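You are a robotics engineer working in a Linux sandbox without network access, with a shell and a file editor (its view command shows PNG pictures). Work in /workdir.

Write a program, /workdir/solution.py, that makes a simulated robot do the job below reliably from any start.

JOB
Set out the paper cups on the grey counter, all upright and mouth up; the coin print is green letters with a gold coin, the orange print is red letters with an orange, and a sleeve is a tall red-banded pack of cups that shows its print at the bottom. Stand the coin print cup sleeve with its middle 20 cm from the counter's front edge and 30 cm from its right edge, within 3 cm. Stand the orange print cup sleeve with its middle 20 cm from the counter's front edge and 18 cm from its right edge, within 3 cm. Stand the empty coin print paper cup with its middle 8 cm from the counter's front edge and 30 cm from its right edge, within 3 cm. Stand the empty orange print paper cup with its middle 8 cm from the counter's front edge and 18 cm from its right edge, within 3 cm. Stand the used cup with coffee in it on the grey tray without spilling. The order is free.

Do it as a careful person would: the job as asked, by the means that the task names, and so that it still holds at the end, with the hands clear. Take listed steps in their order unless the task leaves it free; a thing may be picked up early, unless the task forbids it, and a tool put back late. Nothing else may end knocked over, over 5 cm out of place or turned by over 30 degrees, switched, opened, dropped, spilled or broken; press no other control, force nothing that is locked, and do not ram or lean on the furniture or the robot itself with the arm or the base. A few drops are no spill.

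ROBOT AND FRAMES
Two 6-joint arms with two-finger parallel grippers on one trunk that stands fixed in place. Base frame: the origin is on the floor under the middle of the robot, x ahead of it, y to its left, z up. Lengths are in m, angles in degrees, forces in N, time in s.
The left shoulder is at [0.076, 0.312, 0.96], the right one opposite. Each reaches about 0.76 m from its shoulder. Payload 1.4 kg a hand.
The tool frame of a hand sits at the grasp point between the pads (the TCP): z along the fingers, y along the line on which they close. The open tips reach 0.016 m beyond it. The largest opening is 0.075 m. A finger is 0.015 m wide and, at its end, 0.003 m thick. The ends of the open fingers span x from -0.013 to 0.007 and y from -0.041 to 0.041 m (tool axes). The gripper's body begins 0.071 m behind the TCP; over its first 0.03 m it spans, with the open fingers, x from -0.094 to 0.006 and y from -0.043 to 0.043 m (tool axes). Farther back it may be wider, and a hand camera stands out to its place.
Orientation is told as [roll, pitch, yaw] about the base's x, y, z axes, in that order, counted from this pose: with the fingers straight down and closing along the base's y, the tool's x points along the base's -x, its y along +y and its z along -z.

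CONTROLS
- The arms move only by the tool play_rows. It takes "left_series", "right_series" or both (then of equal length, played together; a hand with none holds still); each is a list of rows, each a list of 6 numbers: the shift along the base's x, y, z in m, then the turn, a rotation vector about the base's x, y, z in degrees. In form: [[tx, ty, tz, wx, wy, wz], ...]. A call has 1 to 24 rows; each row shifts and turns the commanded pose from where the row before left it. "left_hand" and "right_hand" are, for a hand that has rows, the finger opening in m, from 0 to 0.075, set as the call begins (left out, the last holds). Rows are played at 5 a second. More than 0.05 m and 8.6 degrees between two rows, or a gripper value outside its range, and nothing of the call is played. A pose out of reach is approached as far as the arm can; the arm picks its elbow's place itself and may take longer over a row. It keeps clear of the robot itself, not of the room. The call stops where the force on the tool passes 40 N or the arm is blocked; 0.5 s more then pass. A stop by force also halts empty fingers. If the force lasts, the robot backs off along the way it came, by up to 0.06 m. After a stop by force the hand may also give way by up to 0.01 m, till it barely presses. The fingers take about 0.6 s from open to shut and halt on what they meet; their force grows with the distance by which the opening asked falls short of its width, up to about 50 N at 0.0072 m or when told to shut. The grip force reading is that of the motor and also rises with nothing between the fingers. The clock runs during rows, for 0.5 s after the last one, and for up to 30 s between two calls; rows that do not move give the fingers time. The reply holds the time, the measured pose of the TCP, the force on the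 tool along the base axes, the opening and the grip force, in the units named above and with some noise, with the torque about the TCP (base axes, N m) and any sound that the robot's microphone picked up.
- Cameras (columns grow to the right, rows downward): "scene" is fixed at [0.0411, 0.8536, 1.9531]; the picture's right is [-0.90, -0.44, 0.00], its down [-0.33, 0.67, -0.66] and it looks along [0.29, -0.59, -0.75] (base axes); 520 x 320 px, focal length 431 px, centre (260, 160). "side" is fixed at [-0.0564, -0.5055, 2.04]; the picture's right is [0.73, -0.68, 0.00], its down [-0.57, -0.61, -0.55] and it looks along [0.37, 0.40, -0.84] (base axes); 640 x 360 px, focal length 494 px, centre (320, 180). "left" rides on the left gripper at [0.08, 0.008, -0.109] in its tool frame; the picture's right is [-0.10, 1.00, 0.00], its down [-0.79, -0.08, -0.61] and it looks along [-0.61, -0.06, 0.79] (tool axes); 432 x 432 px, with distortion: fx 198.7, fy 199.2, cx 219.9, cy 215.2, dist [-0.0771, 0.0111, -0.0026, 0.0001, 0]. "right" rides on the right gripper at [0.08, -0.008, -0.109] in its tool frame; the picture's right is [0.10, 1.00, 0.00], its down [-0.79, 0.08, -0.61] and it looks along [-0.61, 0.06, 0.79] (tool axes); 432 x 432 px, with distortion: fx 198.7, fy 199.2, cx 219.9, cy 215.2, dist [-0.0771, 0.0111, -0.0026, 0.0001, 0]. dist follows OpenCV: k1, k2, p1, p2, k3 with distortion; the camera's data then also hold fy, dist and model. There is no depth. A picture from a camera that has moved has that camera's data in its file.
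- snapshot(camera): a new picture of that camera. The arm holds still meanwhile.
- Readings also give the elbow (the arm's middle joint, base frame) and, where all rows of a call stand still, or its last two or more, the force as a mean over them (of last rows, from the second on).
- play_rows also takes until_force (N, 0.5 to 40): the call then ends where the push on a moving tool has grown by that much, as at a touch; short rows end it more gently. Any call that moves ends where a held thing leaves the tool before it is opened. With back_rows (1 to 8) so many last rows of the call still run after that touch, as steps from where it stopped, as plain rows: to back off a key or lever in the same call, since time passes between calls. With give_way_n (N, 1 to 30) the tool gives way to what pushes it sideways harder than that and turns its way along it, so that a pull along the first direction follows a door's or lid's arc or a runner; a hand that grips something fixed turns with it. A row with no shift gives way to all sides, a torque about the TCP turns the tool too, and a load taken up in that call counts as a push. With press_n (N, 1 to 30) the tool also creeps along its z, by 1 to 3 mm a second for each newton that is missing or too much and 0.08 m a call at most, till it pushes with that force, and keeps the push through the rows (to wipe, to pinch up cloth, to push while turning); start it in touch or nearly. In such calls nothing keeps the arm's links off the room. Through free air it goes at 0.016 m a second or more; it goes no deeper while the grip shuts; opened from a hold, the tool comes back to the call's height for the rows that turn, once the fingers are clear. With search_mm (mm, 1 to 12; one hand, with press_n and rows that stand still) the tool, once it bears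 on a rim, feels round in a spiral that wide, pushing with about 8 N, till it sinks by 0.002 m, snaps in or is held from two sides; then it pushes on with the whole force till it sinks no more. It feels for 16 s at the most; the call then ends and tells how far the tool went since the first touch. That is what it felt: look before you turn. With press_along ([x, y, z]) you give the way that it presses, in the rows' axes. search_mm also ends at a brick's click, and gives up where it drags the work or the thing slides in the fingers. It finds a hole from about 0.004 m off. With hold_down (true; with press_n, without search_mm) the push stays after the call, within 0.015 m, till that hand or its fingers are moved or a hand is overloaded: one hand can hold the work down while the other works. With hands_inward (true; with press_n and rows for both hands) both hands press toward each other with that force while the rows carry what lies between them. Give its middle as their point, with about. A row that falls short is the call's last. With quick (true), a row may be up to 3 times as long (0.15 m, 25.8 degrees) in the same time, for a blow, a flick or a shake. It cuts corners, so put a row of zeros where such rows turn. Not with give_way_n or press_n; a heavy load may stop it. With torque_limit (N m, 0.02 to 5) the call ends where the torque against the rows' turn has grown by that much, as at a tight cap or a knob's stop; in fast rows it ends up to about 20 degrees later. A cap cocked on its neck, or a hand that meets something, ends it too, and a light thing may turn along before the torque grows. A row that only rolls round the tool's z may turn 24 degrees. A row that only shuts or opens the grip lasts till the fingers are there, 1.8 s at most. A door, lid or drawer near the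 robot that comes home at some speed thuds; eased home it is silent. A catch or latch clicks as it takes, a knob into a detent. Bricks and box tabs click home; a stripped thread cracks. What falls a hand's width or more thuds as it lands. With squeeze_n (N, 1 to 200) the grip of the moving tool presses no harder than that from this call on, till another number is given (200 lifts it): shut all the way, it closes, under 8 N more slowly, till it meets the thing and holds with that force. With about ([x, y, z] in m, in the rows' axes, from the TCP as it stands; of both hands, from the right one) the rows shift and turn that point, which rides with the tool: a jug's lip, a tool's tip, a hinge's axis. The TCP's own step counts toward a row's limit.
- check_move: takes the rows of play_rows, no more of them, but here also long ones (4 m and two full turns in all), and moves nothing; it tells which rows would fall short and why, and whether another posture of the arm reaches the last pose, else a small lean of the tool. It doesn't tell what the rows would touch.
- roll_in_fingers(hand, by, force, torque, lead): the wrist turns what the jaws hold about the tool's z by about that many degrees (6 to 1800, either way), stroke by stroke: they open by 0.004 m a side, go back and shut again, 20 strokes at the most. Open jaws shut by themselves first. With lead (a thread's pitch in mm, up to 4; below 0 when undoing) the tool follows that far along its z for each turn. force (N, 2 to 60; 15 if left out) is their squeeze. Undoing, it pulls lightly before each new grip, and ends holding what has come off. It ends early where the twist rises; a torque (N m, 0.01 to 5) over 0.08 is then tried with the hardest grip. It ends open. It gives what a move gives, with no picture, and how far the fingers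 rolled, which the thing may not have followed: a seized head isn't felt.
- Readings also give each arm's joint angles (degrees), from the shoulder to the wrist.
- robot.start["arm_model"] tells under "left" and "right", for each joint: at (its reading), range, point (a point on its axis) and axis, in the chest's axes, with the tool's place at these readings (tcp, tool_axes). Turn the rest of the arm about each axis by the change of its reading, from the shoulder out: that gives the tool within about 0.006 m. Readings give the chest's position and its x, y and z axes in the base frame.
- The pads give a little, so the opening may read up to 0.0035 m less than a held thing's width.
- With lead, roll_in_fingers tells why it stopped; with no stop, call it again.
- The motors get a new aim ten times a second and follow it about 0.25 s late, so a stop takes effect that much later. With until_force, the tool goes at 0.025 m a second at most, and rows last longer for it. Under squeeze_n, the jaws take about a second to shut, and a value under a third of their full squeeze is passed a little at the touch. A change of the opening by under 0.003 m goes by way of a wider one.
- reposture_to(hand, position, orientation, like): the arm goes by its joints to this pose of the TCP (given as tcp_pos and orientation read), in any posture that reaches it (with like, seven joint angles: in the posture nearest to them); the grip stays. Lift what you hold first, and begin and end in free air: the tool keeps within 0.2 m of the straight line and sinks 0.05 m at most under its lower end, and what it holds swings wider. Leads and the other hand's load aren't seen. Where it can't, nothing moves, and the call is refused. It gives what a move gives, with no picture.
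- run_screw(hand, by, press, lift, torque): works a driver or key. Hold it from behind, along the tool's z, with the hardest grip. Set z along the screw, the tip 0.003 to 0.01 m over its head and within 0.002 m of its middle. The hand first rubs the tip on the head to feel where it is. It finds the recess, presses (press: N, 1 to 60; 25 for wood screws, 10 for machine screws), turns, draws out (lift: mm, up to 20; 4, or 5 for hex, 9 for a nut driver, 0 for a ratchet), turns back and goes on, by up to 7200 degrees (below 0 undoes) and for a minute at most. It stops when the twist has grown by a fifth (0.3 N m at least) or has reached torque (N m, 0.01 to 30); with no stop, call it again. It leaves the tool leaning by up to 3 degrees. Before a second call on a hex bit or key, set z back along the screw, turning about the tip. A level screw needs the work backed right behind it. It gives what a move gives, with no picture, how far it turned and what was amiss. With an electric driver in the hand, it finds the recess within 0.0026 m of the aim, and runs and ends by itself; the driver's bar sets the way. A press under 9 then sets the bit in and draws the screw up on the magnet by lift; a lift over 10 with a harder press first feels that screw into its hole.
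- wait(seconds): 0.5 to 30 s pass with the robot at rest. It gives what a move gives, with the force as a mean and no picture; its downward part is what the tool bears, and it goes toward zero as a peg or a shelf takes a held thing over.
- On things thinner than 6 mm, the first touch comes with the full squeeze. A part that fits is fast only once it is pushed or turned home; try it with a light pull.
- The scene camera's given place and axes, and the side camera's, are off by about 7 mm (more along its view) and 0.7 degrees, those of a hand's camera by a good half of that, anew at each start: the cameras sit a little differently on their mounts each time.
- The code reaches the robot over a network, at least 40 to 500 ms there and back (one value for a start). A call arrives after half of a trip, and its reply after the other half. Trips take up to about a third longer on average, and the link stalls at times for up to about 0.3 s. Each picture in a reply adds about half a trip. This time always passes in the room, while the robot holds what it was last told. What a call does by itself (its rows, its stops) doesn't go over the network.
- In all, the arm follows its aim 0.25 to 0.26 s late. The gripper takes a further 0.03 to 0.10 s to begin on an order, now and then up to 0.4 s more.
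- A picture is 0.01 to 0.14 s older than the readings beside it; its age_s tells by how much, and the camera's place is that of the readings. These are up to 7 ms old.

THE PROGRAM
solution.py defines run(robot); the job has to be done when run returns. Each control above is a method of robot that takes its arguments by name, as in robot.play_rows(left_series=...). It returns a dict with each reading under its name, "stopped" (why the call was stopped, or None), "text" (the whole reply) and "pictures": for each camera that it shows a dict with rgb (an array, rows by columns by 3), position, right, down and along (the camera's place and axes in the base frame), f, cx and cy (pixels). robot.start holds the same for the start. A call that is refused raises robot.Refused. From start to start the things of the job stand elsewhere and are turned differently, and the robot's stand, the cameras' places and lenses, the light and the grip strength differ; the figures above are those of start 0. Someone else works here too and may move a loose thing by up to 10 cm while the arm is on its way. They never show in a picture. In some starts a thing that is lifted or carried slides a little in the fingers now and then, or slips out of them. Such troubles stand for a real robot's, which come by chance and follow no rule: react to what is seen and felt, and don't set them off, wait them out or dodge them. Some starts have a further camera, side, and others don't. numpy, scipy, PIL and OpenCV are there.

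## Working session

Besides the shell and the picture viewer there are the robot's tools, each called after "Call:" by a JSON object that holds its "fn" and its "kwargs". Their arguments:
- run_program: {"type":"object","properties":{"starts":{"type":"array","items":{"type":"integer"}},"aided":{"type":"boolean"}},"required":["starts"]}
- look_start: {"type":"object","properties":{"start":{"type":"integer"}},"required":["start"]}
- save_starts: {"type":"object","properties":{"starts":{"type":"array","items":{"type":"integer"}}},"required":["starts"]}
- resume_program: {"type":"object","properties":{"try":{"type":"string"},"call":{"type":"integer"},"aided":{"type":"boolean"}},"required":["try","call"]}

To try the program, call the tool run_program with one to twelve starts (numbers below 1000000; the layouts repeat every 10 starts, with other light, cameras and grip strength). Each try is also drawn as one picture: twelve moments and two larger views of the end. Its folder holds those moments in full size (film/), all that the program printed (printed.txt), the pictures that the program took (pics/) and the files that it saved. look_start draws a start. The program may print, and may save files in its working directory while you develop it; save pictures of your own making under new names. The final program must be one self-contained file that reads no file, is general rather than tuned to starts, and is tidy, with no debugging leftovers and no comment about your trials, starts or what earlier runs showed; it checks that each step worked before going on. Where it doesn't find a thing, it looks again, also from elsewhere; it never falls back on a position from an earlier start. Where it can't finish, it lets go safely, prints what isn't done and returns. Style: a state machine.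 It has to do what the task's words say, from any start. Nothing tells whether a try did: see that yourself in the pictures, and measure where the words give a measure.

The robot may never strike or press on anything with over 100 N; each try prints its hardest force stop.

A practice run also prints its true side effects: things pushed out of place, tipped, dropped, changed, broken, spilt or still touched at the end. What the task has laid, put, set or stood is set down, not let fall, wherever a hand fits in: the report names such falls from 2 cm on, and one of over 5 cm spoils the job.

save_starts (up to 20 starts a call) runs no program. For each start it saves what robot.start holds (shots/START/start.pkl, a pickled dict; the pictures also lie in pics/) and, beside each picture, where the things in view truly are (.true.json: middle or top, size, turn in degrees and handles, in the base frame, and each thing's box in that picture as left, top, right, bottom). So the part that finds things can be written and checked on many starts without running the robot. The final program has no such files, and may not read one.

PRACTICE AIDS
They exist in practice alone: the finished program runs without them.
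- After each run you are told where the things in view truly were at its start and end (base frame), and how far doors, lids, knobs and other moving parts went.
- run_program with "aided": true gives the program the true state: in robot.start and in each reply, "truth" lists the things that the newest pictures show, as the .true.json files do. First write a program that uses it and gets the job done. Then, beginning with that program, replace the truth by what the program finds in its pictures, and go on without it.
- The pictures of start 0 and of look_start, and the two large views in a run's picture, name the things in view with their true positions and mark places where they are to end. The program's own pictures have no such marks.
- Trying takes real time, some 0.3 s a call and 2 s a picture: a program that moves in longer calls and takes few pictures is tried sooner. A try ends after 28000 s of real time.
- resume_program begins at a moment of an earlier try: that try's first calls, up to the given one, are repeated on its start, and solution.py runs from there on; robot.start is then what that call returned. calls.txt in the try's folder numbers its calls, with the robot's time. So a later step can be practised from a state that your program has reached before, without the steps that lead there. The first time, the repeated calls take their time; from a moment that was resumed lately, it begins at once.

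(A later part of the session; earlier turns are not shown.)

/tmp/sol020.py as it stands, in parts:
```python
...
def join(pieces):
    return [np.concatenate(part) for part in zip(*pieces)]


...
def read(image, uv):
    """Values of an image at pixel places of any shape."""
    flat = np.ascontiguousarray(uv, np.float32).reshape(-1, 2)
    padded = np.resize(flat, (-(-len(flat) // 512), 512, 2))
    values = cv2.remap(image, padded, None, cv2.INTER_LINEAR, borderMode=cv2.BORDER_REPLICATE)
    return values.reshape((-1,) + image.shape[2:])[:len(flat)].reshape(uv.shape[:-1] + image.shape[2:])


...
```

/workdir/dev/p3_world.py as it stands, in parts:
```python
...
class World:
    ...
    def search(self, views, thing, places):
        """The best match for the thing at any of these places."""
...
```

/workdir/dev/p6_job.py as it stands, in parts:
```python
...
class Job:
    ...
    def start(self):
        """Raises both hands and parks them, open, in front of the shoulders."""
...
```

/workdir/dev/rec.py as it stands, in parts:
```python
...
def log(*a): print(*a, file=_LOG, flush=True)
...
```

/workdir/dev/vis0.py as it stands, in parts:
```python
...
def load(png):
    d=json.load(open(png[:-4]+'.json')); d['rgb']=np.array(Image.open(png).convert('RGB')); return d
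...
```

View /workdir/runs/021_start48/film.png

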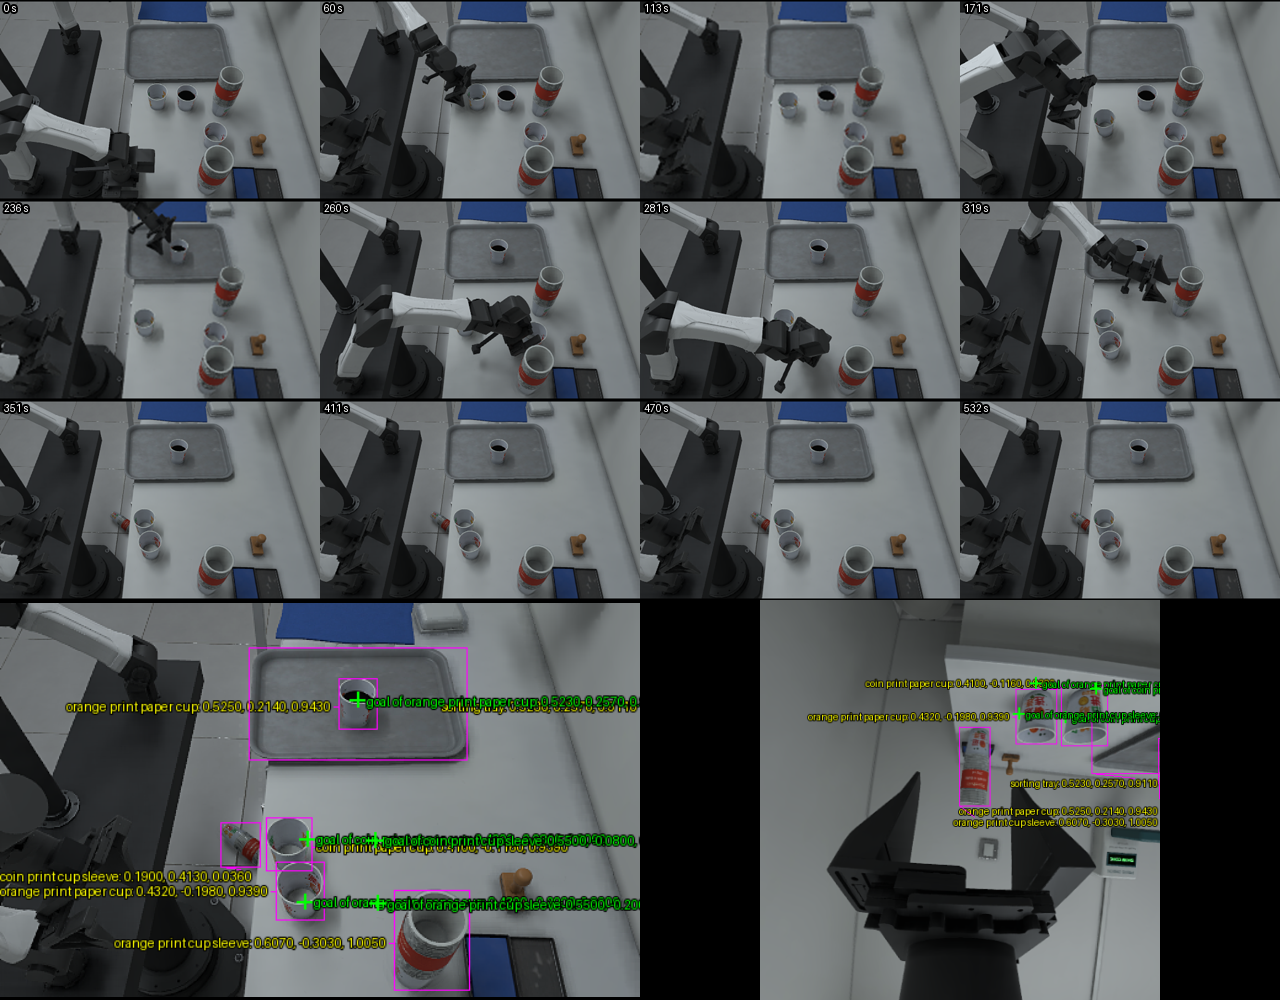

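View /workdir/runs/021_start51/film.png

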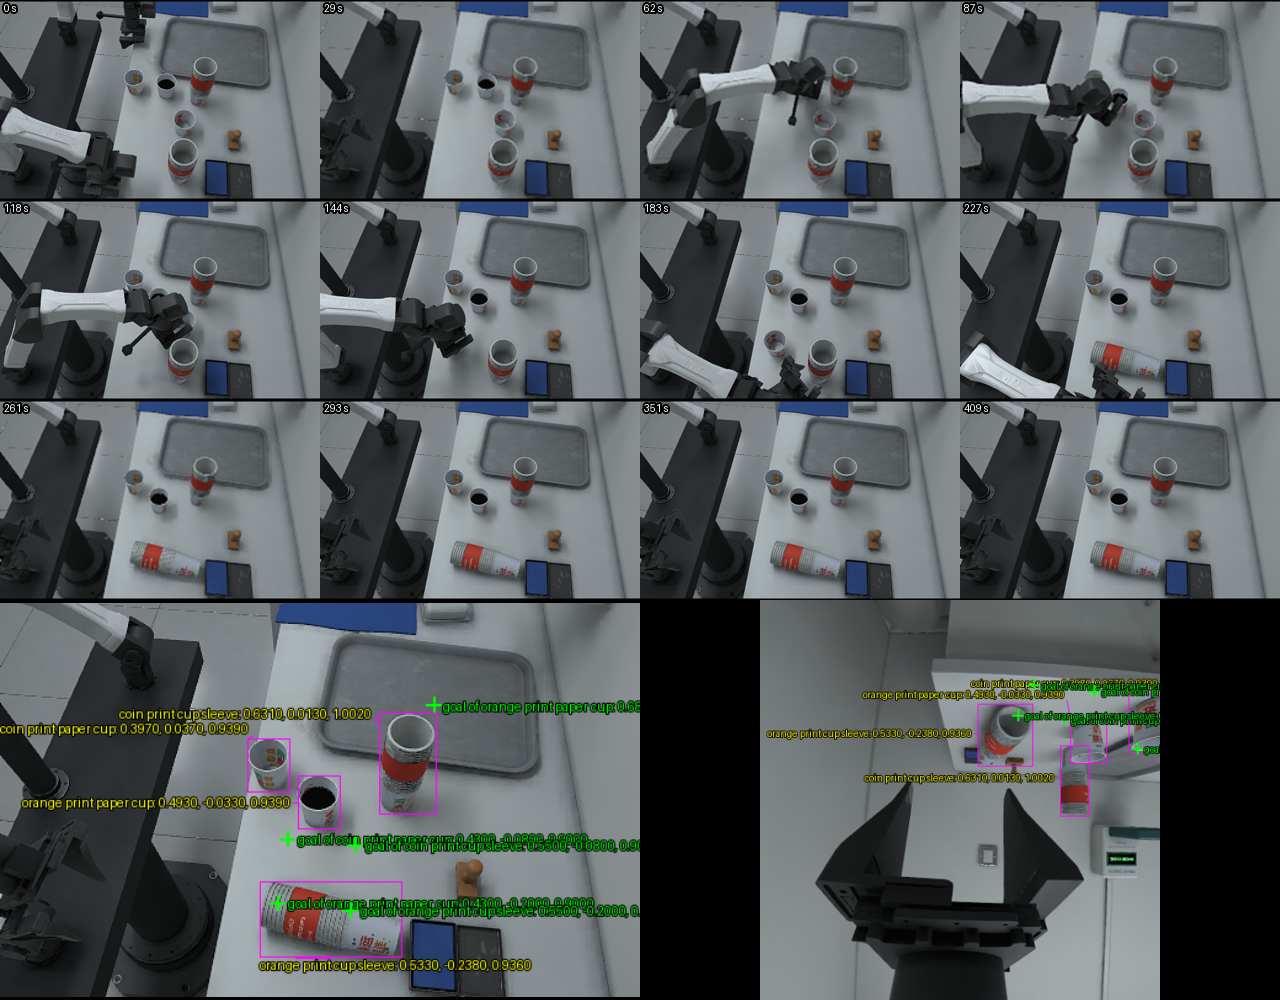

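```bash
cd /workdir; awk '/MOVE coin sleeve/{f=1} f' runs/021_start48/log.txt | head -90 | cut -c1-200
```

```text
   MOVE coin sleeve left dip 13 head [-15.  -37.5] to [ 0.556 -0.081] n 9 cost 32.9
      weak/shifted orange sleeve q 0.83 sight 1.00 [0. 0.]
      weak/shifted used cup q 0.89 sight 1.00 [-3.  -1.5]
      weak/shifted orange sleeve q 0.83 sight 1.00 [0. 0.]
      weak/shifted used cup q 0.89 sight 1.00 [-3.  -1.5]
   look #103 left stray [ 0.6 -0.3 -1.2] [-0.1 -0.2  0. ] cs:1.00/0.79
   look #104 scene stray [-0.2  0.   0.1] [0. 0. 0.] cs:1.00/0.77 os:1.00/0.77 cc:0.79/0.75 uc:1.00/0.79 oc:1.00/0.83 counter:0.46/0.83
      target err [5.8 1. ] z 0.5 tilt 0 miss [-211.3  161.3  178. ]
      weak/shifted orange sleeve q 0.84 sight 1.00 [ 0. -3.]
      weak/shifted orange sleeve q 0.84 sight 1.00 [ 0. -3.]
   look #105 left stray [-0.4  0.6 -0.7] [-0.   0.1 -0.2] cs:0.81/0.73 os:0.34/0.78
   look #106 scene stray [-0.2  0.1  0.1] [0. 0. 0.] cs:1.00/0.77 os:1.00/0.77 cc:0.79/0.70 oc:1.00/0.82 counter:0.46/0.86
      target err [5.7 0.9] z 0.5 tilt 0 miss [-73.1   1.5  90.9]
      leg off [-0.4  1.3 -0.4] w 0.0747
   line l off [-0.7  1.1 -0.4] [-0.   0.   0.3] lead [ 0.2 -0.4  0.1  0.1 -0.3  0.3] w 0.0747 F [-0.6, -0.6, 3.6]
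== -> APPROACH t=318.4 call 202 real 582
      weak/shifted orange sleeve q 0.83 sight 1.00 [ 0. -3.]
      weak/shifted orange sleeve q 0.83 sight 1.00 [ 0. -3.]
   look #107 left stray [-0.7 -0.9  0.3] [ 0.1 -0.5 -0.4] cs:0.95/0.76 os:0.52/0.82 counter:0.11/0.21
   look #108 scene stray [-0.2  0.1  0. ] [0. 0. 0.] cs:0.85/0.76 os:1.00/0.77 cc:0.79/0.74 uc:0.13/0.88 oc:1.00/0.83 counter:0.46/0.84
      target err [5.7 1.2] z 0.5 tilt 0 miss [-60.6  -0.8  12.7]
   line l off [0.6 1.  0.2] [0.2 0.1 0. ] lead [ 0.1 -0.4  0.3 -0.1 -0.3  0.2] w 0.0747 F [-9.5, 5.5, -0.3]
      weak/shifted orange sleeve q 0.85 sight 1.00 [ 0. -3.]
      weak/shifted orange sleeve q 0.85 sight 1.00 [ 0. -3.]
   look #109 left stray [-0.2 -1.5  0.6] [ 0.2 -0.2 -0.4] cs:0.77/0.77 os:0.42/0.81
   look #110 scene stray [-0.2  0.1  0.1] [0. 0. 0.] cs:0.67/0.80 os:1.00/0.76 cc:0.79/0.72 oc:1.00/0.82 counter:0.46/0.86
      target err [5.5 1.2] z 0.5 tilt 0 miss [-38.5   0.5   0.5]
   line l off [ 0.2 -0.5 -0.2] [-0.   0.1  0. ] lead [ 0.1 -0.5  0.4 -0.2 -0.3  0.2] w 0.0747 F [-11.1, 6.7, -1.3]
   line l off [ 0.2 -0.4  0.6] [-0.2 -0.1  0. ] lead [ 0.2 -0.5  0.4 -0.2 -0.3  0.3] w 0.0747 F [-8.9, 4.6, -0.9]
   line l off [-0.6 -0.1  2.4] [ 0.2 -0.1 -0.4] lead [ 0.1 -0.3  0.3 -0.2 -0.1  0.1] w 0.0744 F [-7.3, 3.8, 0.1]
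      weak/shifted orange sleeve q 0.83 sight 1.00 [ 0. -3.]
      weak/shifted orange sleeve q 0.83 sight 1.00 [ 0. -3.]
   look #111 left stray [ 0.6 -2.3 -1.1] [-0.3 -0.3 -0.4] cs:0.60/0.75 os:0.25/0.79
   look #112 scene stray [-0.3  0.1  0.2] [0. 0. 0.] cs:0.55/0.65 os:1.00/0.77 cc:0.79/0.75 oc:1.00/0.82 counter:0.46/0.86
      target err [4.8 1.5] z 1.5 tilt 3 miss [-6.5  0.   0.7]
   line l off [0.5 0.1 2. ] [-0.1 -0.2  0. ] lead [ 0.1 -0.3  0.4 -0.2 -0.1  0.1] w 0.0744 F [-7.8, 4.3, -1.3]
      weak/shifted coin sleeve q 0.73 sight 1.07 [0. 0.]
      weak/shifted orange sleeve q 0.84 sight 1.00 [ 0. -3.]
      weak/shifted coin cup q 0.92 sight 0.79 [-1.5 -1.5]
      weak/shifted coin sleeve q 0.73 sight 1.07 [0. 0.]
      weak/shifted orange sleeve q 0.84 sight 1.00 [ 0. -3.]
      weak/shifted coin cup q 0.92 sight 0.79 [-1.5 -1.5]
   look #113 left stray [-0.4 -1.1 -3.2] [-0.3 -0.3 -0.3] cs:0.59/0.62 os:0.21/0.80
   look #114 scene stray [-0.2  0.1  0.1] [0. 0. 0.] cs:0.48/0.49 os:1.00/0.77 cc:0.79/0.75 oc:1.00/0.82 counter:0.46/0.86
      target err [2.9 2.6] z 2.5 tilt 8 miss [-7.2  0.1 -0.4]
   line l off [-0.6 -0.5  0.3] [-0.4 -0.4 -0. ] lead [ 0.1  0.  -0.4  0.6 -0.1  0.1] w 0.0744 F [-14.4, 8.0, -0.9]
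      weak/shifted coin sleeve q 0.43 sight 1.09 [ 0. -3.]
      weak/shifted orange sleeve q 0.84 sight 1.00 [ 0.  -1.5]
      weak/shifted coin cup q 0.90 sight 0.79 [-1.5  0. ]
      weak/shifted coin sleeve q 0.43 sight 1.09 [ 0. -3.]
      weak/shifted orange sleeve q 0.84 sight 1.00 [ 0.  -1.5]
      weak/shifted coin cup q 0.90 sight 0.79 [-1.5  0. ]
   look #115 left stray [-1.8  0.5 -3.1] [-0.2  0.  -0.1] cs:0.61/0.52 os:0.19/0.84
   look #116 scene stray [-0.2  0.1  0.2] [0. 0. 0.] cs:0.49/0.34 os:1.00/0.77 cc:0.79/0.75 oc:1.00/0.82 counter:0.46/0.86
      target err [0.4 3.7] z 3.5 tilt 13 miss [-8.3  1.1  0. ]
== -> WITHDRAW t=335.0 call 218 real 623
   width 0.0744 0.5
   line l off [ 0.3  1.5 -6.1] [ 0.8  0.7 -0.1] lead [ 0.1 -0.3 -0.   0.   0.  -0.1] w 0.0744 F [7.1, -2.9, 0.1]
   line l off [-1.5  1.8 -8. ] [0.8 1.3 0.4] lead [ 0.  -0.6  0.1 -0.8 -0.2 -0.1] w 0.0744 F [8.6, -4.4, -1.0]
   line l off [-1.   0.1 -4.8] [ 0.2  0.6 -0.1] lead [ 0.  -0.6 -0.1 -0.9 -0.1  0. ] w 0.0744 F [7.2, -3.8, -0.6]
      weak/shifted coin sleeve q -0.35 sight 1.75 [1.5 0. ]
      weak/shifted orange sleeve q 0.84 sight 1.00 [ 0. -3.]
      weak/shifted coin sleeve q -0.35 sight 1.75 [1.5 0. ]
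      weak/shifted orange sleeve q 0.84 sight 1.00 [ 0. -3.]
   look #117 left stray [ 1.   1.8 -1. ] [ 0.  -0.  -0.2] cs:0.91/0.31 os:0.38/0.80
   look #118 scene stray [-0.2  0.   0.1] [0. 0. 0.] cs:0.84/0.15 os:1.00/0.77 cc:0.79/0.73 oc:1.00/0.82 counter:0.46/0.86
   SHIFT inf
      target err [-0.2  2.7] z 3.5 tilt 13 miss [-58.3   4.    9.4]
== -> RETREAT t=342.6 call 223 real 642
   !! call 224 heard thud stopped None
== -> PLAN t=349.6 call 224 real 654
      weak/shifted coin sleeve q -0.92 sight 2.84 [3. 0.]
      weak/shifted coin sleeve q -0.92 sight 2.84 [3. 0.]
   look #119 left stray [ 0.5 -0.6  0.8] [-0.1 -0.2  0.2] cs:1.00/0.05 uc:1.00/0.83
   look #120 right stray [-0.4  0.8  2.2] [ 0.3 -0.2 -0. ] cs:0.84/0.04 os:1.00/0.71 cc:1.00/0.76 oc:1.00/0.74 counter:0.93/0.79
   look #121 scene stray [-0.   0.1  0.2] [0. 0. 0.] cs:1.00/0.04 os:1.00/0.77 cc:0.79/0.70 uc:1.00/0.79 oc:1.00/0.83 counter:0.46/0.82
   SHIFT inf
== -> SURVEY t=349.6 call 227 real 662
   discover [(True, array([ 0.613, -0.305])), (False, array([0.534, 0.222])), (False, array([ 0.437, -0.198])), (False, array([ 0.415, -0.117]))]
   discover [(True, array([ 0.613, -0.305])), (False, array([0.534, 0.222])), (False, array([ 0.437, -0.198])), (False, array([ 0.415, -0.117]))]
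   discover [(True, array([ 0.613, -0.305])), (False, array([0.53 , 0.215])), (False, array([ 0.415, -0.116])), (False, array([ 0.439, -0.199]))]
   survey two upright sleeves and three upright cups 7 ['0.77 0.77 0.73 0.82 0.83', '0.84', '0.73 0.75 0.73 0.80', '0.72 0.85 0.79 0.82 0.81', '0.71 0.86 0.81 0.78 0.80', '0.71 0.54 0.74 0.69 0.83', '
   discover [(True, array([ 0.612, -0.304])), (False, array([0.53 , 0.215])), (False, array([ 0.415, -0.118])), (False, array([ 0.437, -0.199]))]
   survey two upright sleeves and three upright cups 12 ['0.77 0.77 0.73 0.82 0.83', '0.84', '0.73 0.75 0.73 0.80', '0.72 0.86 0.79 0.82 0.81', '0.71 0.86 0.83 0.80 0.80', '0.71 0.56 0.74 0.67 0.83', 
== -> SURVEY t=394.4 call 252 real 775
   discover [(True, array([ 0.613, -0.307])), (False, array([0.527, 0.213])), (False, array([ 0.437, -0.199])), (False, array([ 0.415, -0.118]))]
   discover [(True, array([ 0.613, -0.307])), (False, array([0.527, 0.213])), (False, array([ 0.437, -0.199])), (False, array([ 0.415, -0.118]))]
   discover [(True, array([ 0.613, -0.305])), (False, array([ 0.415, -0.118])), (False, array([0.53 , 0.215])), (False, array([ 0.439, -0.198]))]
   survey two upright sleeves and three upright cups 7 ['0.77 0.73 0.77 0.82 0.82', '0.83', '0.74 0.76 0.72 0.80', '0.73 0.80 0.84 0.81 0.83', '0.71 0.82 0.86 0.79 0.81', '0.71 0.74 0.59 0.67 0.80', '
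   discover [(True, array([ 0.613, -0.305])), (False, array([ 0.415, -0.118])), (False, array([0.53 , 0.215])), (False, array([ 0.437, -0.199]))]
```

```bash
cd /workdir; awk '/FAULT nudge orange sleeve/{f=1} f' runs/021_start51/log.txt | head -70 | cut -c1-200
```

```text
   FAULT nudge orange sleeve [ 0.577 -0.268] -> [ 0.646 -0.275] target
   margin 0.011
   look #55 right stray [ 0.2  1.5 -1.3] [0.2 0.1 0.3] cs:1.00/0.75 os:0.92/0.77 cc:0.50/0.72 uc:0.77/0.84 oc:0.76/0.84 counter:0.30/0.86
   look #56 scene stray [-0.1 -0.   0.1] [0. 0. 0.] cs:1.00/0.71 os:1.00/0.73 cc:1.00/0.74 uc:1.00/0.76 oc:0.69/0.68 counter:0.14/0.84
      target err [-2.2  1.7] z -0.0 tilt 0 miss [-127.4   83.1  140.2]
      weak/shifted orange sleeve q 0.94 sight 1.85 [-1.5 -1.5]
      weak/shifted used cup q 0.89 sight 1.00 [-1.5  0. ]
      weak/shifted used cup q 0.89 sight 1.00 [-1.5  0. ]
      weak/shifted orange sleeve q 0.94 sight 1.85 [-1.5 -1.5]
   look #57 right stray [ 0.1  2.1 -0.6] [0.1 0.2 0.1] cs:0.94/0.72 os:1.00/0.72 cc:0.18/0.67 uc:0.63/0.69 oc:0.48/0.75 counter:0.14/0.86
   look #58 scene stray [-0.2 -0.1  0.1] [-0.  0.  0.] cs:1.00/0.71 os:0.86/0.70 cc:1.00/0.74 uc:1.00/0.76 oc:0.32/0.80 counter:0.38/0.86
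      target err [-2.2  1.6] z -0.0 tilt 0 miss [-70.9   3.   89.1]
      leg off [-2.9  0.3 -2.1] w 0.075
   line r off [-1.8  2.3 -2. ] [0.  0.3 0. ] lead [ 0.1  0.  -0.5  0.1  0.   0. ] w 0.075 F [2.6, -1.7, 2.1]
== -> APPROACH t=178.4 call 111 real 351
      weak/shifted orange sleeve q 0.93 sight 1.75 [-1.5 -1.5]
      weak/shifted used cup q 0.93 sight 1.00 [-1.5  1.5]
      weak/shifted orange sleeve q 0.93 sight 1.75 [-1.5 -1.5]
      weak/shifted used cup q 0.93 sight 1.00 [-1.5  1.5]
   look #59 right stray [ 0.3  1.  -0.7] [ 0.   0.3 -0.1] cs:0.60/0.77 os:0.77/0.76 uc:0.47/0.80 oc:0.60/0.79 counter:0.36/0.82
   look #60 scene stray [-0.  -0.1  0.2] [-0.  0.  0.] cs:1.00/0.71 os:0.97/0.73 cc:1.00/0.74 uc:1.00/0.75 oc:0.79/0.67 counter:0.38/0.86
      target err [-1.8  1.9] z -0.0 tilt 0 miss [-62.8   1.5  10. ]
   line r off [ 1.2 -1.9  0.6] [ 0.1 -0.   0.2] lead [ 0.1 -0.3 -0.  -0.1 -0.2  0.1] w 0.075 F [-6.9, 1.1, -0.5]
      weak/shifted orange sleeve q 0.89 sight 1.36 [ 0.  -1.5]
      weak/shifted used cup q 0.92 sight 1.00 [-1.5  1.5]
      weak/shifted orange sleeve q 0.89 sight 1.36 [ 0.  -1.5]
      weak/shifted used cup q 0.92 sight 1.00 [-1.5  1.5]
   look #61 right stray [ 0.   0.6 -0.6] [ 0.1  0.3 -0.2] cs:0.57/0.78 os:0.66/0.78 uc:0.55/0.80 oc:0.48/0.84 counter:0.35/0.82
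   look #62 scene stray [-0.1 -0.2  0.2] [-0.  0.  0.] cs:1.00/0.71 os:0.70/0.68 cc:1.00/0.74 uc:1.00/0.75 oc:0.79/0.75 counter:0.35/0.86
      target err [-1.8  2. ] z -0.0 tilt 0 miss [-39.3  -2.    0.6]
   line r off [ 0.  -0.3  1.1] [ 0.1 -0.  -0.1] lead [ 0.1 -0.2 -0.  -0.1 -0.1 -0. ] w 0.075 F [1.1, -1.2, 0.2]
   line r off [ 0.  -0.5  0.7] [ 0.1 -0.1 -0.1] lead [ 0.1 -0.2 -0.   0.1 -0.1 -0.2] w 0.075 F [-4.8, 0.3, -0.2]
   line r off [ 0.4  0.7 -1. ] [-0.1 -0.1 -0.1] lead [ 0.  -0.1 -0.3  0.4  0.  -0.2] w 0.075 F [-1.5, -1.8, 0.1]
      weak/shifted orange sleeve q 0.87 sight 0.66 [-1.5 -1.5]
      weak/shifted orange sleeve q 0.87 sight 0.66 [-1.5 -1.5]
   look #63 right stray [-0.  -0.4  0.4] [-0.2  0.2 -0.1] cs:0.56/0.81 os:0.39/0.66 uc:0.90/0.77 oc:0.23/0.83
   look #64 scene stray [-0.3 -0.2  0.2] [-0.  0. -0.] cs:1.00/0.70 os:0.27/0.65 cc:1.00/0.74 uc:1.00/0.74 oc:1.00/0.73 counter:0.30/0.86
      target err [-2.3  0.7] z -0.0 tilt 1 miss [-0.5  0.6 -0. ]
== -> GRASP t=188.6 call 121 real 370
== -> LIFT t=192.6 call 122 real 374
   width 0.0718 16.7
   line r off [ 0.2 -0.8 -0.5] [ 0.2  0.1 -0.2] lead [ 0.1 -0.5 -0.2 -0.3  0.1 -0.1] w 0.0718 F [6.1, -0.7, -0.9]
      weak/shifted used cup q 0.93 sight 1.00 [-1.5  1.5]
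      weak/shifted orange cup q 0.87 sight 1.00 [-1.5  1.5]
      weak/shifted orange cup q 0.87 sight 1.00 [-1.5  1.5]
      weak/shifted used cup q 0.93 sight 1.00 [-1.5  1.5]
   look #65 right stray [-0.   1.9 -1.6] [-0.   0.3  0.1] cs:0.67/0.77 uc:0.85/0.73 oc:0.13/0.84
   look #66 scene stray [-0.2 -0.2  0.2] [-0.  0.  0.] cs:1.00/0.71 cc:1.00/0.74 uc:1.00/0.75 oc:1.00/0.68 counter:0.29/0.86
      target err [-2.5  0.4] z 16.0 tilt 1 miss 
   held: moved by [2.3 1.6 1. ] foot z 16.4 clear 0.80
== -> CARRY t=195.1 call 126 real 382
      leg off [-0.5 -1.6 -0.6] w 0.0718
      weak/shifted used cup q 0.93 sight 1.00 [-1.5  0. ]
      weak/shifted orange cup q 0.72 sight 0.84 [-1.5  1.5]
      weak/shifted orange cup q 0.72 sight 0.84 [-1.5  1.5]
      weak/shifted used cup q 0.93 sight 1.00 [-1.5  0. ]
   look #67 right stray [ 0.5  2.1 -0.9] [ 0.1  0.1 -0.1] cs:0.89/0.75 uc:0.21/0.51 counter:0.16/0.87
   look #68 scene stray [-0.2 -0.1  0.2] [0. 0. 0.] cs:1.00/0.71 cc:1.00/0.74 uc:1.00/0.77 oc:0.84/0.68 counter:0.28/0.86
      target err [-3.3  4.6] z 17.0 tilt 3 miss 
   held: moved by [ 0.2  0.2 -0.8] foot z 17.4 clear 0.75
== -> SET_DOWN t=199.2 call 129 real 392
   line r off [ 1.  -0.9  5.3] [ 0.1 -0.5  0.1] lead [ 0.1 -0.4  0.1 -0.5  0.1 -0.1] w 0.0721 F [-3.3, -0.4, 0.5]
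   line r off [ 3.5 -1.3 17.7] [ 0.  -3.4  0.8] lead [ 0.2  0.3  0.1  0.9 -0.5 -0.2] w 0.0721 F [-1.1, -1.0, 4.3]
   line r off [ 3.6 -1.6 16.9] [-0.  -3.1  0.5] lead [ 0.1  1.   0.1  2.  -0.9 -0.4] w 0.0721 F [-7.0, 0.2, 3.8]
   line r off [ 3.2 -2.1 16. ] [-0.1 -3.   0.6] lead [ 0.1  1.5  0.3  2.  -1.4 -0.4] w 0.0721 F [-6.2, 1.5, 4.9]
== -> RELEASE t=207.7 call 133 real 407
   width 0.0721 16.1
== -> WITHDRAW t=209.9 call 134 real 411
   width 0.0752 0.1
   line r off [-0.  -0.  -1.1] [0.2 0.2 0.1] lead [ 0.1 -0.3 -0.1  0.3 -0.1 -0.2] w 0.0752 F [0.8, 0.4, -0.8]
```

```bash
cd /workdir; cat > dev/tilts.py <<'E'
import sys,re,glob
rows=[]
for d in sys.argv[1:]:
    try: L=open(d+'/log.txt').read().split('\n')
    except: continue
    cur=None; st=''
    for l in L:
        if 'MOVE' in l: cur=l.split('to [')[0].strip()[5:]; seq=[]
        if 'FAULT nudge' in l: cur='(fault) '+l.split('[')[0][15:]; seq=[]
        if l.startswith('== ->'):
            new=l.split()[2]
            if st=='APPROACH' and cur and 'sleeve' in cur: print(d[5:],'%-52s'%cur,new[:5],' | '.join(seq))
            st=new
            if st=='APPROACH': seq=[]
        m=re.search(r'tilt (\S+) miss \[(.*)\]',l)
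        if m and st=='APPROACH':
            v=[float(x) for x in m.group(2).split()]
            if v[0]>-50: seq.append('t%s %.0f,%.1f,%.0f'%(m.group(1),*v))
E
python3 dev/tilts.py runs/01[2359]_* runs/02*
```

```text
012_start0 orange sleeve right dip 20 head [60. 75.]            GRASP t0 -40,0.2,1 | t0 -2,1.6,-1
012_start0 coin sleeve left dip 13 head [-30.    7.5]           GRASP t0 -38,0.5,4 | t0 -1,-0.1,-3
012_start21 coin sleeve right dip 13 head [60.   7.5]            GRASP t0 -39,-1.3,-0 | t0 -1,-1.1,1
012_start21 orange sleeve right dip 13 head [52.5 67.5]          WITHD t0 -40,1.0,-1 | t0 0,-1.3,1
012_start21 orange sleeve right dip 13 head [52.5 67.5]          GRASP t0 -40,1.7,-2 | t0 -3,-1.3,0
013_start22 coin sleeve right dip 13 head [45. 75.]              GRASP t0 -38,0.4,1 | t0 1,-0.2,1
013_start22 orange sleeve right dip 13 head [52.5 67.5]          GRASP t0 -40,2.9,1 | t0 -0,1.0,-1
013_start23 coin sleeve right dip 20 head [37.5 82.5]            GRASP t0 -37,0.4,3 | t1 -2,0.5,-4
013_start23 orange sleeve right dip 13 head [60.  67.5]          GRASP t0 -40,2.1,2 | t0 0,-0.2,-4
013_start24 coin sleeve right dip 13 head [ 7.5 75. ]            GRASP t0 -41,4.2,2 | t0 -7,2.0,-2 | t0 5,0.3,2
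013_start24 orange sleeve right dip 13 head [45. 60.]            GRASP t0 -38,-0.3,-0 | t0 1,0.1,-0
013_start25 coin sleeve right dip 13 head [45. 75.]              GRASP t0 -41,0.8,1 | t0 -6,0.9,-0 | t0 -3,0.4,-0
013_start25 orange sleeve right dip 13 head [52.5 60. ]          GRASP t0 -39,2.5,-0 | t0 -1,0.4,1
013_start26 coin sleeve left dip 13 head [37.5 15. ]             GRASP t0 -38,0.1,2 | t0 -2,-0.2,-0
013_start26 orange sleeve right dip 20 head [67.5 90. ]          GRASP t0 -41,0.7,5 | t0 1,-0.1,1
013_start28 coin sleeve right dip 13 head [45. 75.]              GRASP t0 -38,1.6,-1 | t0 -3,-1.4,1
013_start28 orange sleeve right dip 13 head [52.5 67.5]          WITHD 
013_start28 orange sleeve right dip 13 head [52.5 67.5]          WITHD 
013_start28 orange sleeve right dip 13 head [52.5 67.5]          WITHD 
013_start28 orange sleeve right dip 13 head [52.5 67.5]          WITHD 
013_start28 orange sleeve right dip 13 head [52.5 67.5]          WITHD 
013_start28 orange sleeve right dip 13 head [52.5 67.5]          WITHD 
013_start28 orange sleeve right dip 13 head [52.5 67.5]          WITHD 
013_start28 orange sleeve right dip 13 head [52.5 67.5]          WITHD 
013_start28 orange sleeve right dip 13 head [52.5 67.5]          WITHD 
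013_start28 orange sleeve right dip 13 head [52.5 67.5]          WITHD 
013_start28 orange sleeve right dip 13 head [52.5 67.5]          WITHD 
013_start28 orange sleeve right dip 13 head [52.5 67.5]          WITHD 
013_start28 orange sleeve right dip 13 head [52.5 67.5]          WITHD 
013_start28 orange sleeve right dip 13 head [52.5 67.5]          WITHD 
013_start29 coin sleeve right dip 13 head [37.5 75. ]            GRASP t0 -40,-0.0,1 | t0 1,-0.1,1
013_start29 orange sleeve right dip 13 head [60.  67.5]          GRASP t0 -38,1.3,-1 | t1 -2,-1.2,4
015_start25 coin sleeve right dip 13 head [22.5 75. ]            GRASP t0 -38,-0.6,3 | t0 -1,-0.0,0
015_start25 orange sleeve right dip 13 head [45. 60.]            GRASP t0 -39,0.5,2 | t0 1,0.7,0
015_start27 coin sleeve right dip 13 head [30. 75.]              GRASP t0 -37,-0.5,2 | t0 1,-1.2,0
015_start27 coin sleeve right dip 13 head [ 7.5 75. ]            GRASP t0 -40,-0.6,-1 | t0 1,0.2,1
015_start27 orange sleeve right dip 13 head [45. 60.]            GRASP t0 -40,1.3,-0 | t0 0,0.4,-0
015_start28 coin sleeve right dip 13 head [45. 75.]              GRASP t0 -37,-0.6,2 | t0 -1,-0.9,0
015_start28 orange sleeve right dip 13 head [52.5 67.5]          GRASP t0 -41,1.2,-3 | t0 -1,-0.9,-0
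015_start28 orange sleeve right dip 13 head [22.5 67.5]          GRASP t0 -38,-0.9,0 | t0 -0,-0.4,-0
015_start30 orange sleeve right dip 20 head [52.5 75. ]          GRASP t0 -41,-1.8,-2 | t1 -2,-0.4,-0
015_start30 coin sleeve left dip 13 head [-30.    7.5]           GRASP t0 -39,0.2,2 | t0 0,1.3,0
015_start33 coin sleeve right dip 13 head [37.5 82.5]            GRASP t0 -39,0.8,2 | t0 -0,-0.0,1
015_start33 orange sleeve right dip 13 head [52.5 67.5]          GRASP t0 -39,0.3,-1 | t0 0,-0.8,1
015_start35 coin sleeve right dip 13 head [22.5 75. ]            GRASP t0 -40,-0.9,1 | t0 -4,-0.5,2
015_start35 orange sleeve right dip 13 head [45. 60.]            GRASP t0 -39,0.4,2 | t0 -0,0.3,0
015_start36 coin sleeve left dip 13 head [37.5 15. ]             GRASP t0 -40,-0.8,0 | t0 -2,0.9,-2
015_start37 coin sleeve right dip 13 head [30. 75.]              GRASP t0 -40,-0.2,2 | t0 1,-1.1,-0
015_start37 orange sleeve right dip 13 head [45. 60.]            GRASP t0 -40,0.2,1 | t0 1,-1.0,0
015_start39 coin sleeve right dip 13 head [30. 75.]              GRASP t0 -41,-0.6,-0 | t0 -2,-0.4,2
015_start39 orange sleeve right dip 13 head [52.5 67.5]          GRASP t0 -42,0.3,-0 | t0 -2,0.3,-2
019_start31 coin sleeve right dip 13 head [60.   7.5]            GRASP t0 -39,0.8,-0 | t0 -1,0.4,0
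019_start31 orange sleeve right dip 13 head [52.5 67.5]          GRASP t0 -41,-0.5,-3 | t0 -1,0.7,-0
019_start32 coin sleeve right dip 13 head [45. 75.]              GRASP t0 -39,0.2,1 | t0 0,0.8,1
019_start32 orange sleeve right dip 13 head [45. 60.]            GRASP t0 -39,-1.7,-0 | t0 -2,0.8,0
019_start34 coin sleeve right dip 20 head [ 7.5 82.5]            GRASP t0 -38,0.1,1 | t1 -1,0.0,2
019_start34 orange sleeve right dip 13 head [45. 60.]            GRASP t0 -40,0.1,0 | t0 1,-0.8,0
019_start36 coin sleeve left dip 13 head [37.5 15. ]             GRASP t0 -39,-0.9,0 | t0 -2,0.7,-1
019_start36 orange sleeve right dip 20 head [60. 90.]            GRASP t0 -41,0.0,-1 | t1 3,-1.9,0
019_start38 coin sleeve right dip 13 head [-15.   67.5]          GRASP t0 -38,0.4,-0 | t0 1,0.2,-0
019_start38 orange sleeve right dip 13 head [52.5 67.5]          GRASP t0 -40,-1.7,-1 | t1 -2,1.1,2
019_start39 coin sleeve right dip 13 head [30. 75.]              GRASP t0 -40,-0.7,1 | t0 -4,0.2,2
019_start39 orange sleeve right dip 13 head [52.5 67.5]          GRASP t0 -42,0.5,-1 | t0 1,0.1,-2
019_start41 coin sleeve right dip 13 head [60.   7.5]            GRASP t0 -40,-1.8,1 | t0 -3,-0.9,1
019_start41 orange sleeve right dip 13 head [52.5 67.5]          GRASP t0 -41,1.5,-3 | t0 -1,-0.5,-1
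019_start49 coin sleeve right dip 13 head [30. 75.]              GRASP t0 -39,-0.7,-0 | t0 0,0.1,-0
019_start49 orange sleeve right dip 13 head [52.5 67.5]          GRASP t0 -41,-0.5,1 | t0 -0,-0.8,-2
020_start40 orange sleeve right dip 20 head [52.5 75. ]          GRASP t0 -40,-0.7,-0 | t1 -1,1.4,1
020_start40 coin sleeve left dip 13 head [-30.    7.5]           GRASP t0 -38,-0.5,3 | t0 -1,0.4,-0
020_start43 coin sleeve right dip 13 head [37.5 75. ]            GRASP t0 -40,-0.3,2 | t0 -1,-0.5,1
020_start43 orange sleeve right dip 13 head [52.5 67.5]          GRASP t0 -41,0.6,-2 | t0 1,0.6,0
020_start44 coin sleeve right dip 20 head [ 7.5 75. ]            GRASP t0 -37,2.1,4 | t1 -1,-0.4,3
020_start44 orange sleeve right dip 13 head [37.5 60. ]          GRASP t0 -40,-1.4,-1 | t1 -3,-1.1,3
020_start46 coin sleeve left dip 13 head [37.5 15. ]             GRASP t0 -40,-1.0,-1 | t0 -2,0.5,-0
020_start46 orange sleeve right dip 20 head [60. 90.]            GRASP t0 -42,-0.8,-0 | t1 -2,0.4,2
020_start47 coin sleeve right dip 20 head [ 7.5 75. ]            GRASP t0 -38,0.9,5 | t0 -2,1.2,-0
020_start47 orange sleeve right dip 13 head [45. 60.]            GRASP t0 -41,1.2,-4 | t0 -1,0.0,-0
021_start42 (fault) orange sleeve                                GRASP t0 -40,0.2,0 | t1 -2,0.3,2
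021_start42 (fault) orange sleeve                                WITHD 
021_start42 orange sleeve right dip 20 head [0. 0.]              GRASP t0 -41,1.4,-0 | t2 2,-0.2,2
021_start42 coin sleeve right dip 20 head [-7.5 75. ]            GRASP t0 -38,1.4,2 | t2 -1,1.0,2
021_start42 orange sleeve right dip 20 head [22.5 67.5]          GRASP t0 -39,-0.3,3 | t2 -3,-0.2,2
021_start45 coin sleeve right dip 13 head [22.5 75. ]            GRASP t0 -40,1.3,2 | t0 -0,-0.7,-1
021_start45 (fault) orange sleeve                                GRASP t0 -42,-2.0,-0 | t0 -1,1.1,0
021_start45 (fault) orange sleeve                                WITHD 
021_start45 orange sleeve right dip 13 head [15. 60.]            GRASP t0 -41,-2.0,-3 | t0 -1,-0.1,-0
021_start48 coin sleeve left dip 13 head [-15.  -37.5]           WITHD t0 -38,0.5,0 | t3 -6,0.0,1 | t8 -7,0.1,-0 | t13 -8,1.1,0
021_start50 orange sleeve right dip 13 head [52.5 75. ]          GRASP t0 -41,0.5,-1 | t0 -2,-0.0,-1
021_start50 coin sleeve left dip 13 head [-30.    7.5]           GRASP t0 -39,-0.1,2 | t0 2,-0.4,0
021_start51 (fault) orange sleeve                                GRASP t0 -39,-2.0,1 | t1 -0,0.6,-0
021_start53 coin sleeve right dip 13 head [37.5 75. ]            GRASP t0 -39,-0.5,2 | t0 1,-0.5,0
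021_start53 orange sleeve right dip 13 head [52.5 67.5]          GRASP t0 -40,1.4,-1 | t0 1,-0.8,0
```

```bash
cd /workdir; cat dev/pic.py dev/mont.py; f=$(python3 dev/pic.py runs/021_start48 107 109 111 113 115 117); echo $f; python3 dev/mont.py 3 600 $f
```

```text
# pic.py RUN n.. -> file names of the n-th snapshots
import sys,glob,os
d=sys.argv[1]; fs=[f for f in sorted(glob.glob(d+'/pics/*.png'),key=lambda f:int(os.path.basename(f).split('_')[0])) if not os.path.basename(f).startswith('000')]
print(' '.join(fs[int(n)-1] for n in sys.argv[2:]))
import sys,glob
from PIL import Image, ImageDraw
# mont.py cols size files...
cols=int(sys.argv[1]); S=int(sys.argv[2]); fs=sys.argv[3:]
rows=(len(fs)+cols-1)//cols
ims=[Image.open(f).convert('RGB') for f in fs]
H=max(int(S*i.height/i.width) for i in ims)
im=Image.new('RGB',(cols*S,rows*H))
for i,(f,a) in enumerate(zip(fs,ims)):
    a=a.resize((S,int(S*a.height/a.width)),Image.LANCZOS)
    ImageDraw.Draw(a).text((3,3),f.split('/')[-1],fill=(255,255,0))
    im.paste(a,((i%cols)*S,(i//cols)*H))
im.save('/tmp/m.png')
runs/021_start48/pics/218_left.png runs/021_start48/pics/221_left.png runs/021_start48/pics/226_left.png runs/021_start48/pics/229_left.png runs/021_start48/pics/232_left.png runs/021_start48/pics/237_left.png
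```

View /tmp/m.png

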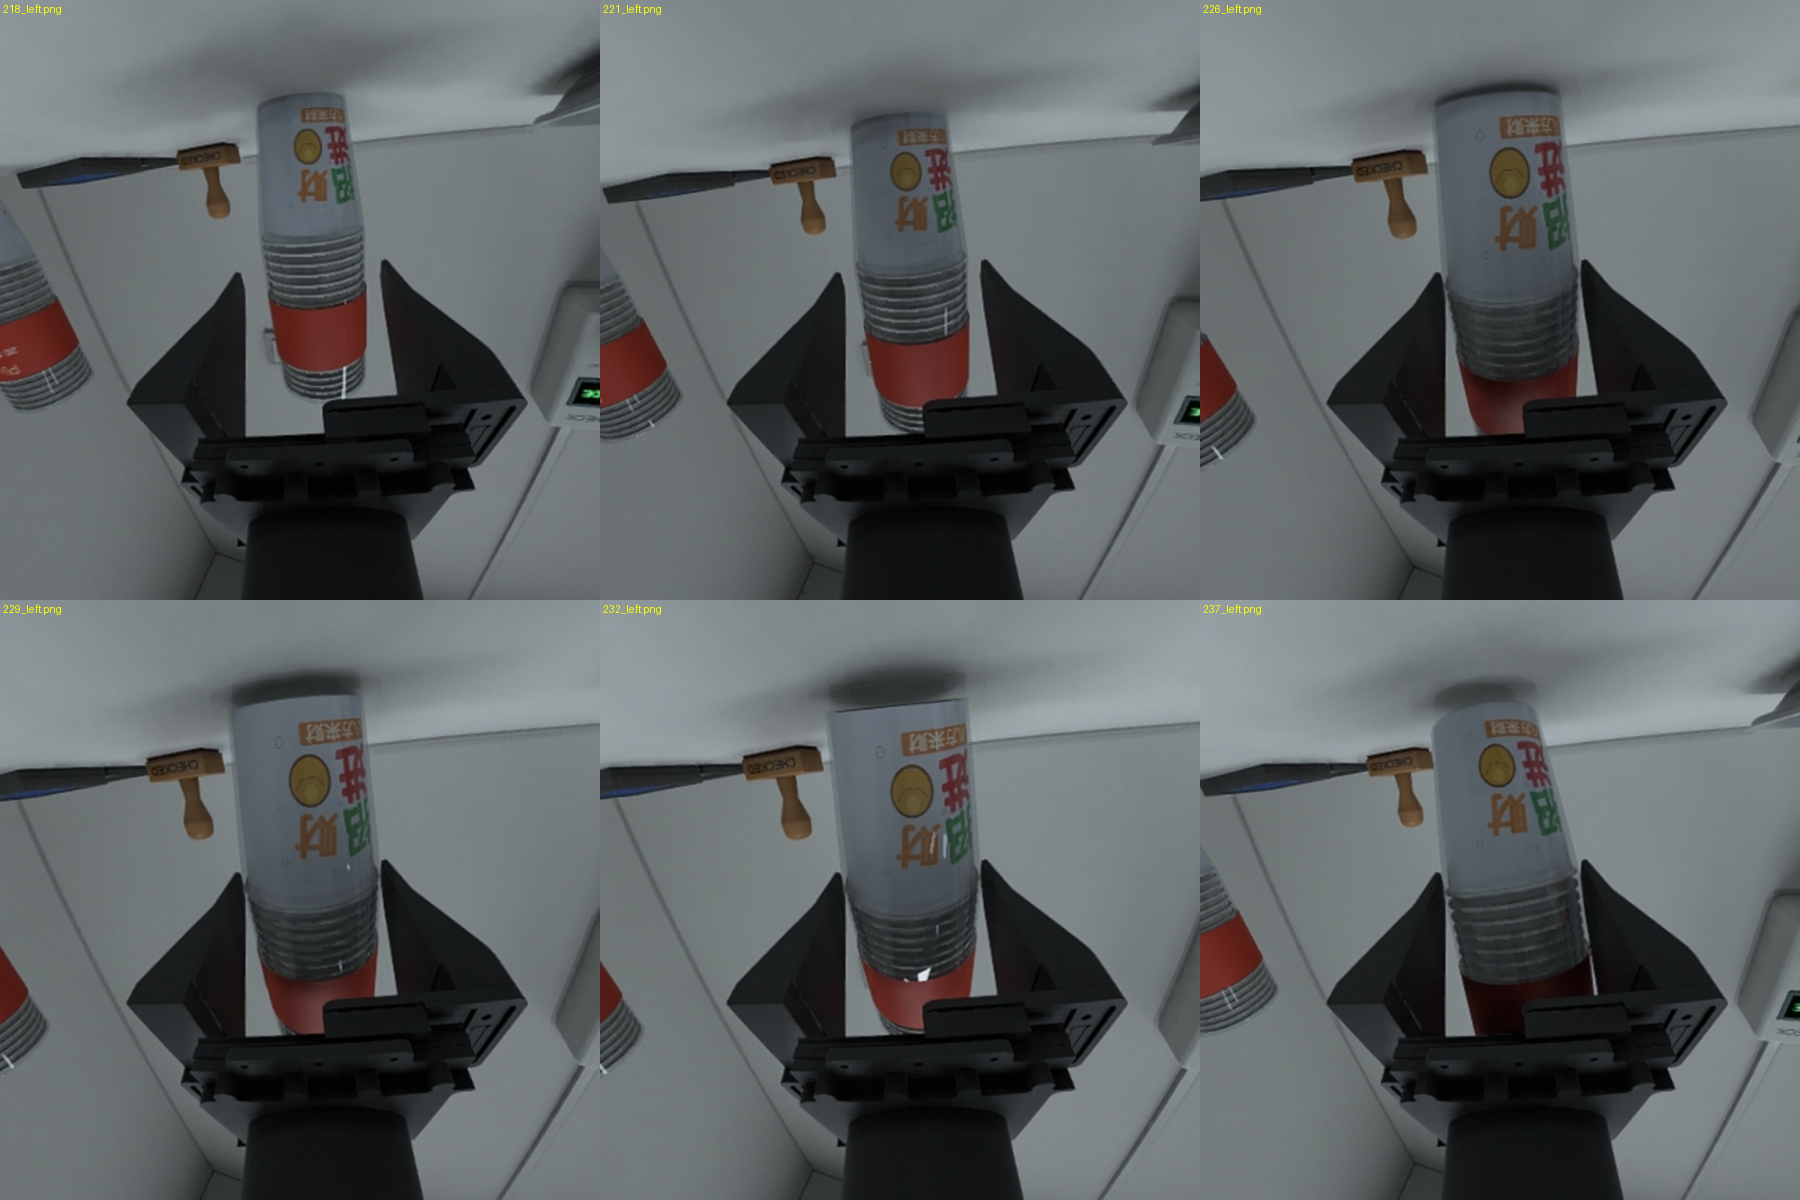

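```bash
cd /workdir
cat > dev/opens.py <<'E'
import sys,pickle,itertools
for d in sys.argv[1:]:
    try: start,calls=pickle.load(open(d+'/rec.pkl','rb'))
    except Exception as e: continue
    for side in ('left','right'):
        w=[start[side+'_gripper_width']]+[r[side+'_gripper_width'] for n,k,r in calls if side+'_gripper_width' in r]
        out=[]
        for op,g in itertools.groupby(w,lambda x:x>0.0735):
            g=list(g)
            out.append('/'.join('%.1f'%(x*1000) for x in sorted(set(g))) if op else '(%.0f)'%(g[-1]*1000))
        print(d[5:],side[0],' '.join(out))
E
python3 dev/opens.py runs/01[59]_* runs/02*
```

```text
015_start25 l 75.2 (57) 74.4
015_start25 r 75.0 (56) 74.7 (64) 74.5 (72) 74.9 (71) 75.0
015_start27 l 75.3 (63) 74.7
015_start27 r 75.1 (55) 74.9 (62) 74.7 (70) 75.3 (72) 74.7 (71) 74.8
015_start28 l 75.0 (60) 74.7
015_start28 r 75.1 (59) 74.9 (58) 74.9 (72) 75.2 (73) 75.1 (73) 75.0
015_start30 l 74.8 (59) 74.8 (72) 74.8 (59) 74.6
015_start30 r 75.4 (61) 75.0 (70) 74.8
015_start33 l 74.8 (56) 75.0 (57) 75.0
015_start33 r 74.9 (58) 75.0 (62) 74.7/74.9 (72) 75.3 (72) 75.2
015_start35 l 75.2 (59) 74.6/74.7/75.2
015_start35 r 74.7 (62) 74.7 (62) 74.6/74.7 (72) 75.1 (70) 74.9
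015_start37 l 75.0 (58) 75.1
015_start37 r 75.1 (59) 74.3 (60) 75.0 (70) 74.9 (70) 74.4/74.5
015_start39 l 75.1 (58) 75.0
015_start39 r 74.8 (59) 75.2 (62) 74.7/74.8 (72) 75.0 (73)
019_start31 l 74.9 (59) 74.9 (59) 75.1
019_start31 r 75.3 (60) 75.0 (72) 75.0 (72) 75.1
019_start32 l 75.0 (58) 75.1
019_start32 r 75.1 (61) 74.7 (63) 74.8 (72) 75.1 (73) 75.0
019_start34 l 75.2 (63) 75.1
019_start34 r 75.1 (61) 74.8 (72) 74.6 (60) 75.0 (72) 74.9/75.1
019_start36 l 74.9 (62) 74.8/74.9 (71) 75.0
019_start36 r 75.0 (71) 74.9
019_start38 l 74.9 (59) 74.4 (62) 75.1
019_start38 r 75.4 (72) 74.9 (58) 74.9 (72) 75.0
019_start39 l 75.1 (58) 75.1
019_start39 r 74.8 (58) 74.7 (62) 74.6/74.7 (72) 75.2 (71) 74.7
019_start41 l 74.9 (59) 75.3 (59) 75.0
019_start41 r 75.0 (61) 74.6/74.7 (72) 75.2 (72) 74.8
019_start49 l 74.9 (58) 75.1
019_start49 r 74.9 (60) 75.1 (59) 75.0 (72) 75.0 (72) 74.7
020_start40 l 74.7 (61) 75.0 (71) 75.1 (59) 74.6
020_start40 r 75.0 (58) 74.7 (71) 75.1
020_start43 l 75.2 (56) 74.9
020_start43 r 75.3 (58) 74.9 (61) 74.7 (71) 75.3 (72) 75.0
020_start44 l 75.0 (58) 74.7 (61) 74.7
020_start44 r 74.7 (72) 74.9 (61) 74.9 (72) 75.0
020_start46 l 74.9 (59) 75.0 (72) 75.1 (58) 74.7 (58) 74.7 (58) 74.9
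020_start46 r 75.1 (71) 75.2
020_start47 l 75.2 (58) 75.2
020_start47 r 74.9 (58) 74.9 (70) 74.9 (62) 74.8 (71) 74.7
021_start42 l 75.1 (62) 75.0 (62) 75.1
021_start42 r 74.8 (59) 74.9 (72) 74.9 (70) 75.1 (69) 75.3 (62) 74.8 (70) 74.8
021_start45 l 74.8 (63) 74.7
021_start45 r 74.9 (58) 75.2 (58) 75.0 (61) 74.9 (73) 75.1 (71) 74.7 (70) 75.0
021_start48 l 75.2 (59) 74.7 (62) 74.4/74.7
021_start48 r 75.0 (58) 74.8 (60) 74.8
021_start50 l 75.0 (59) 74.8 (61) 74.9 (72) 74.9 (58) 75.1
021_start50 r 74.9 (62) 75.1 (61) 75.3 (61) 75.0/75.1 (72) 74.9
021_start51 l 75.1
021_start51 r 75.1 (56) 75.0 (59) 75.0 (72) 75.2
021_start53 l 75.0 (56) 74.8 (59) 74.7 (57) 74.9
021_start53 r 75.0 (61) 74.6 (61) 75.0 (71) 74.9 (72) 75.0
```

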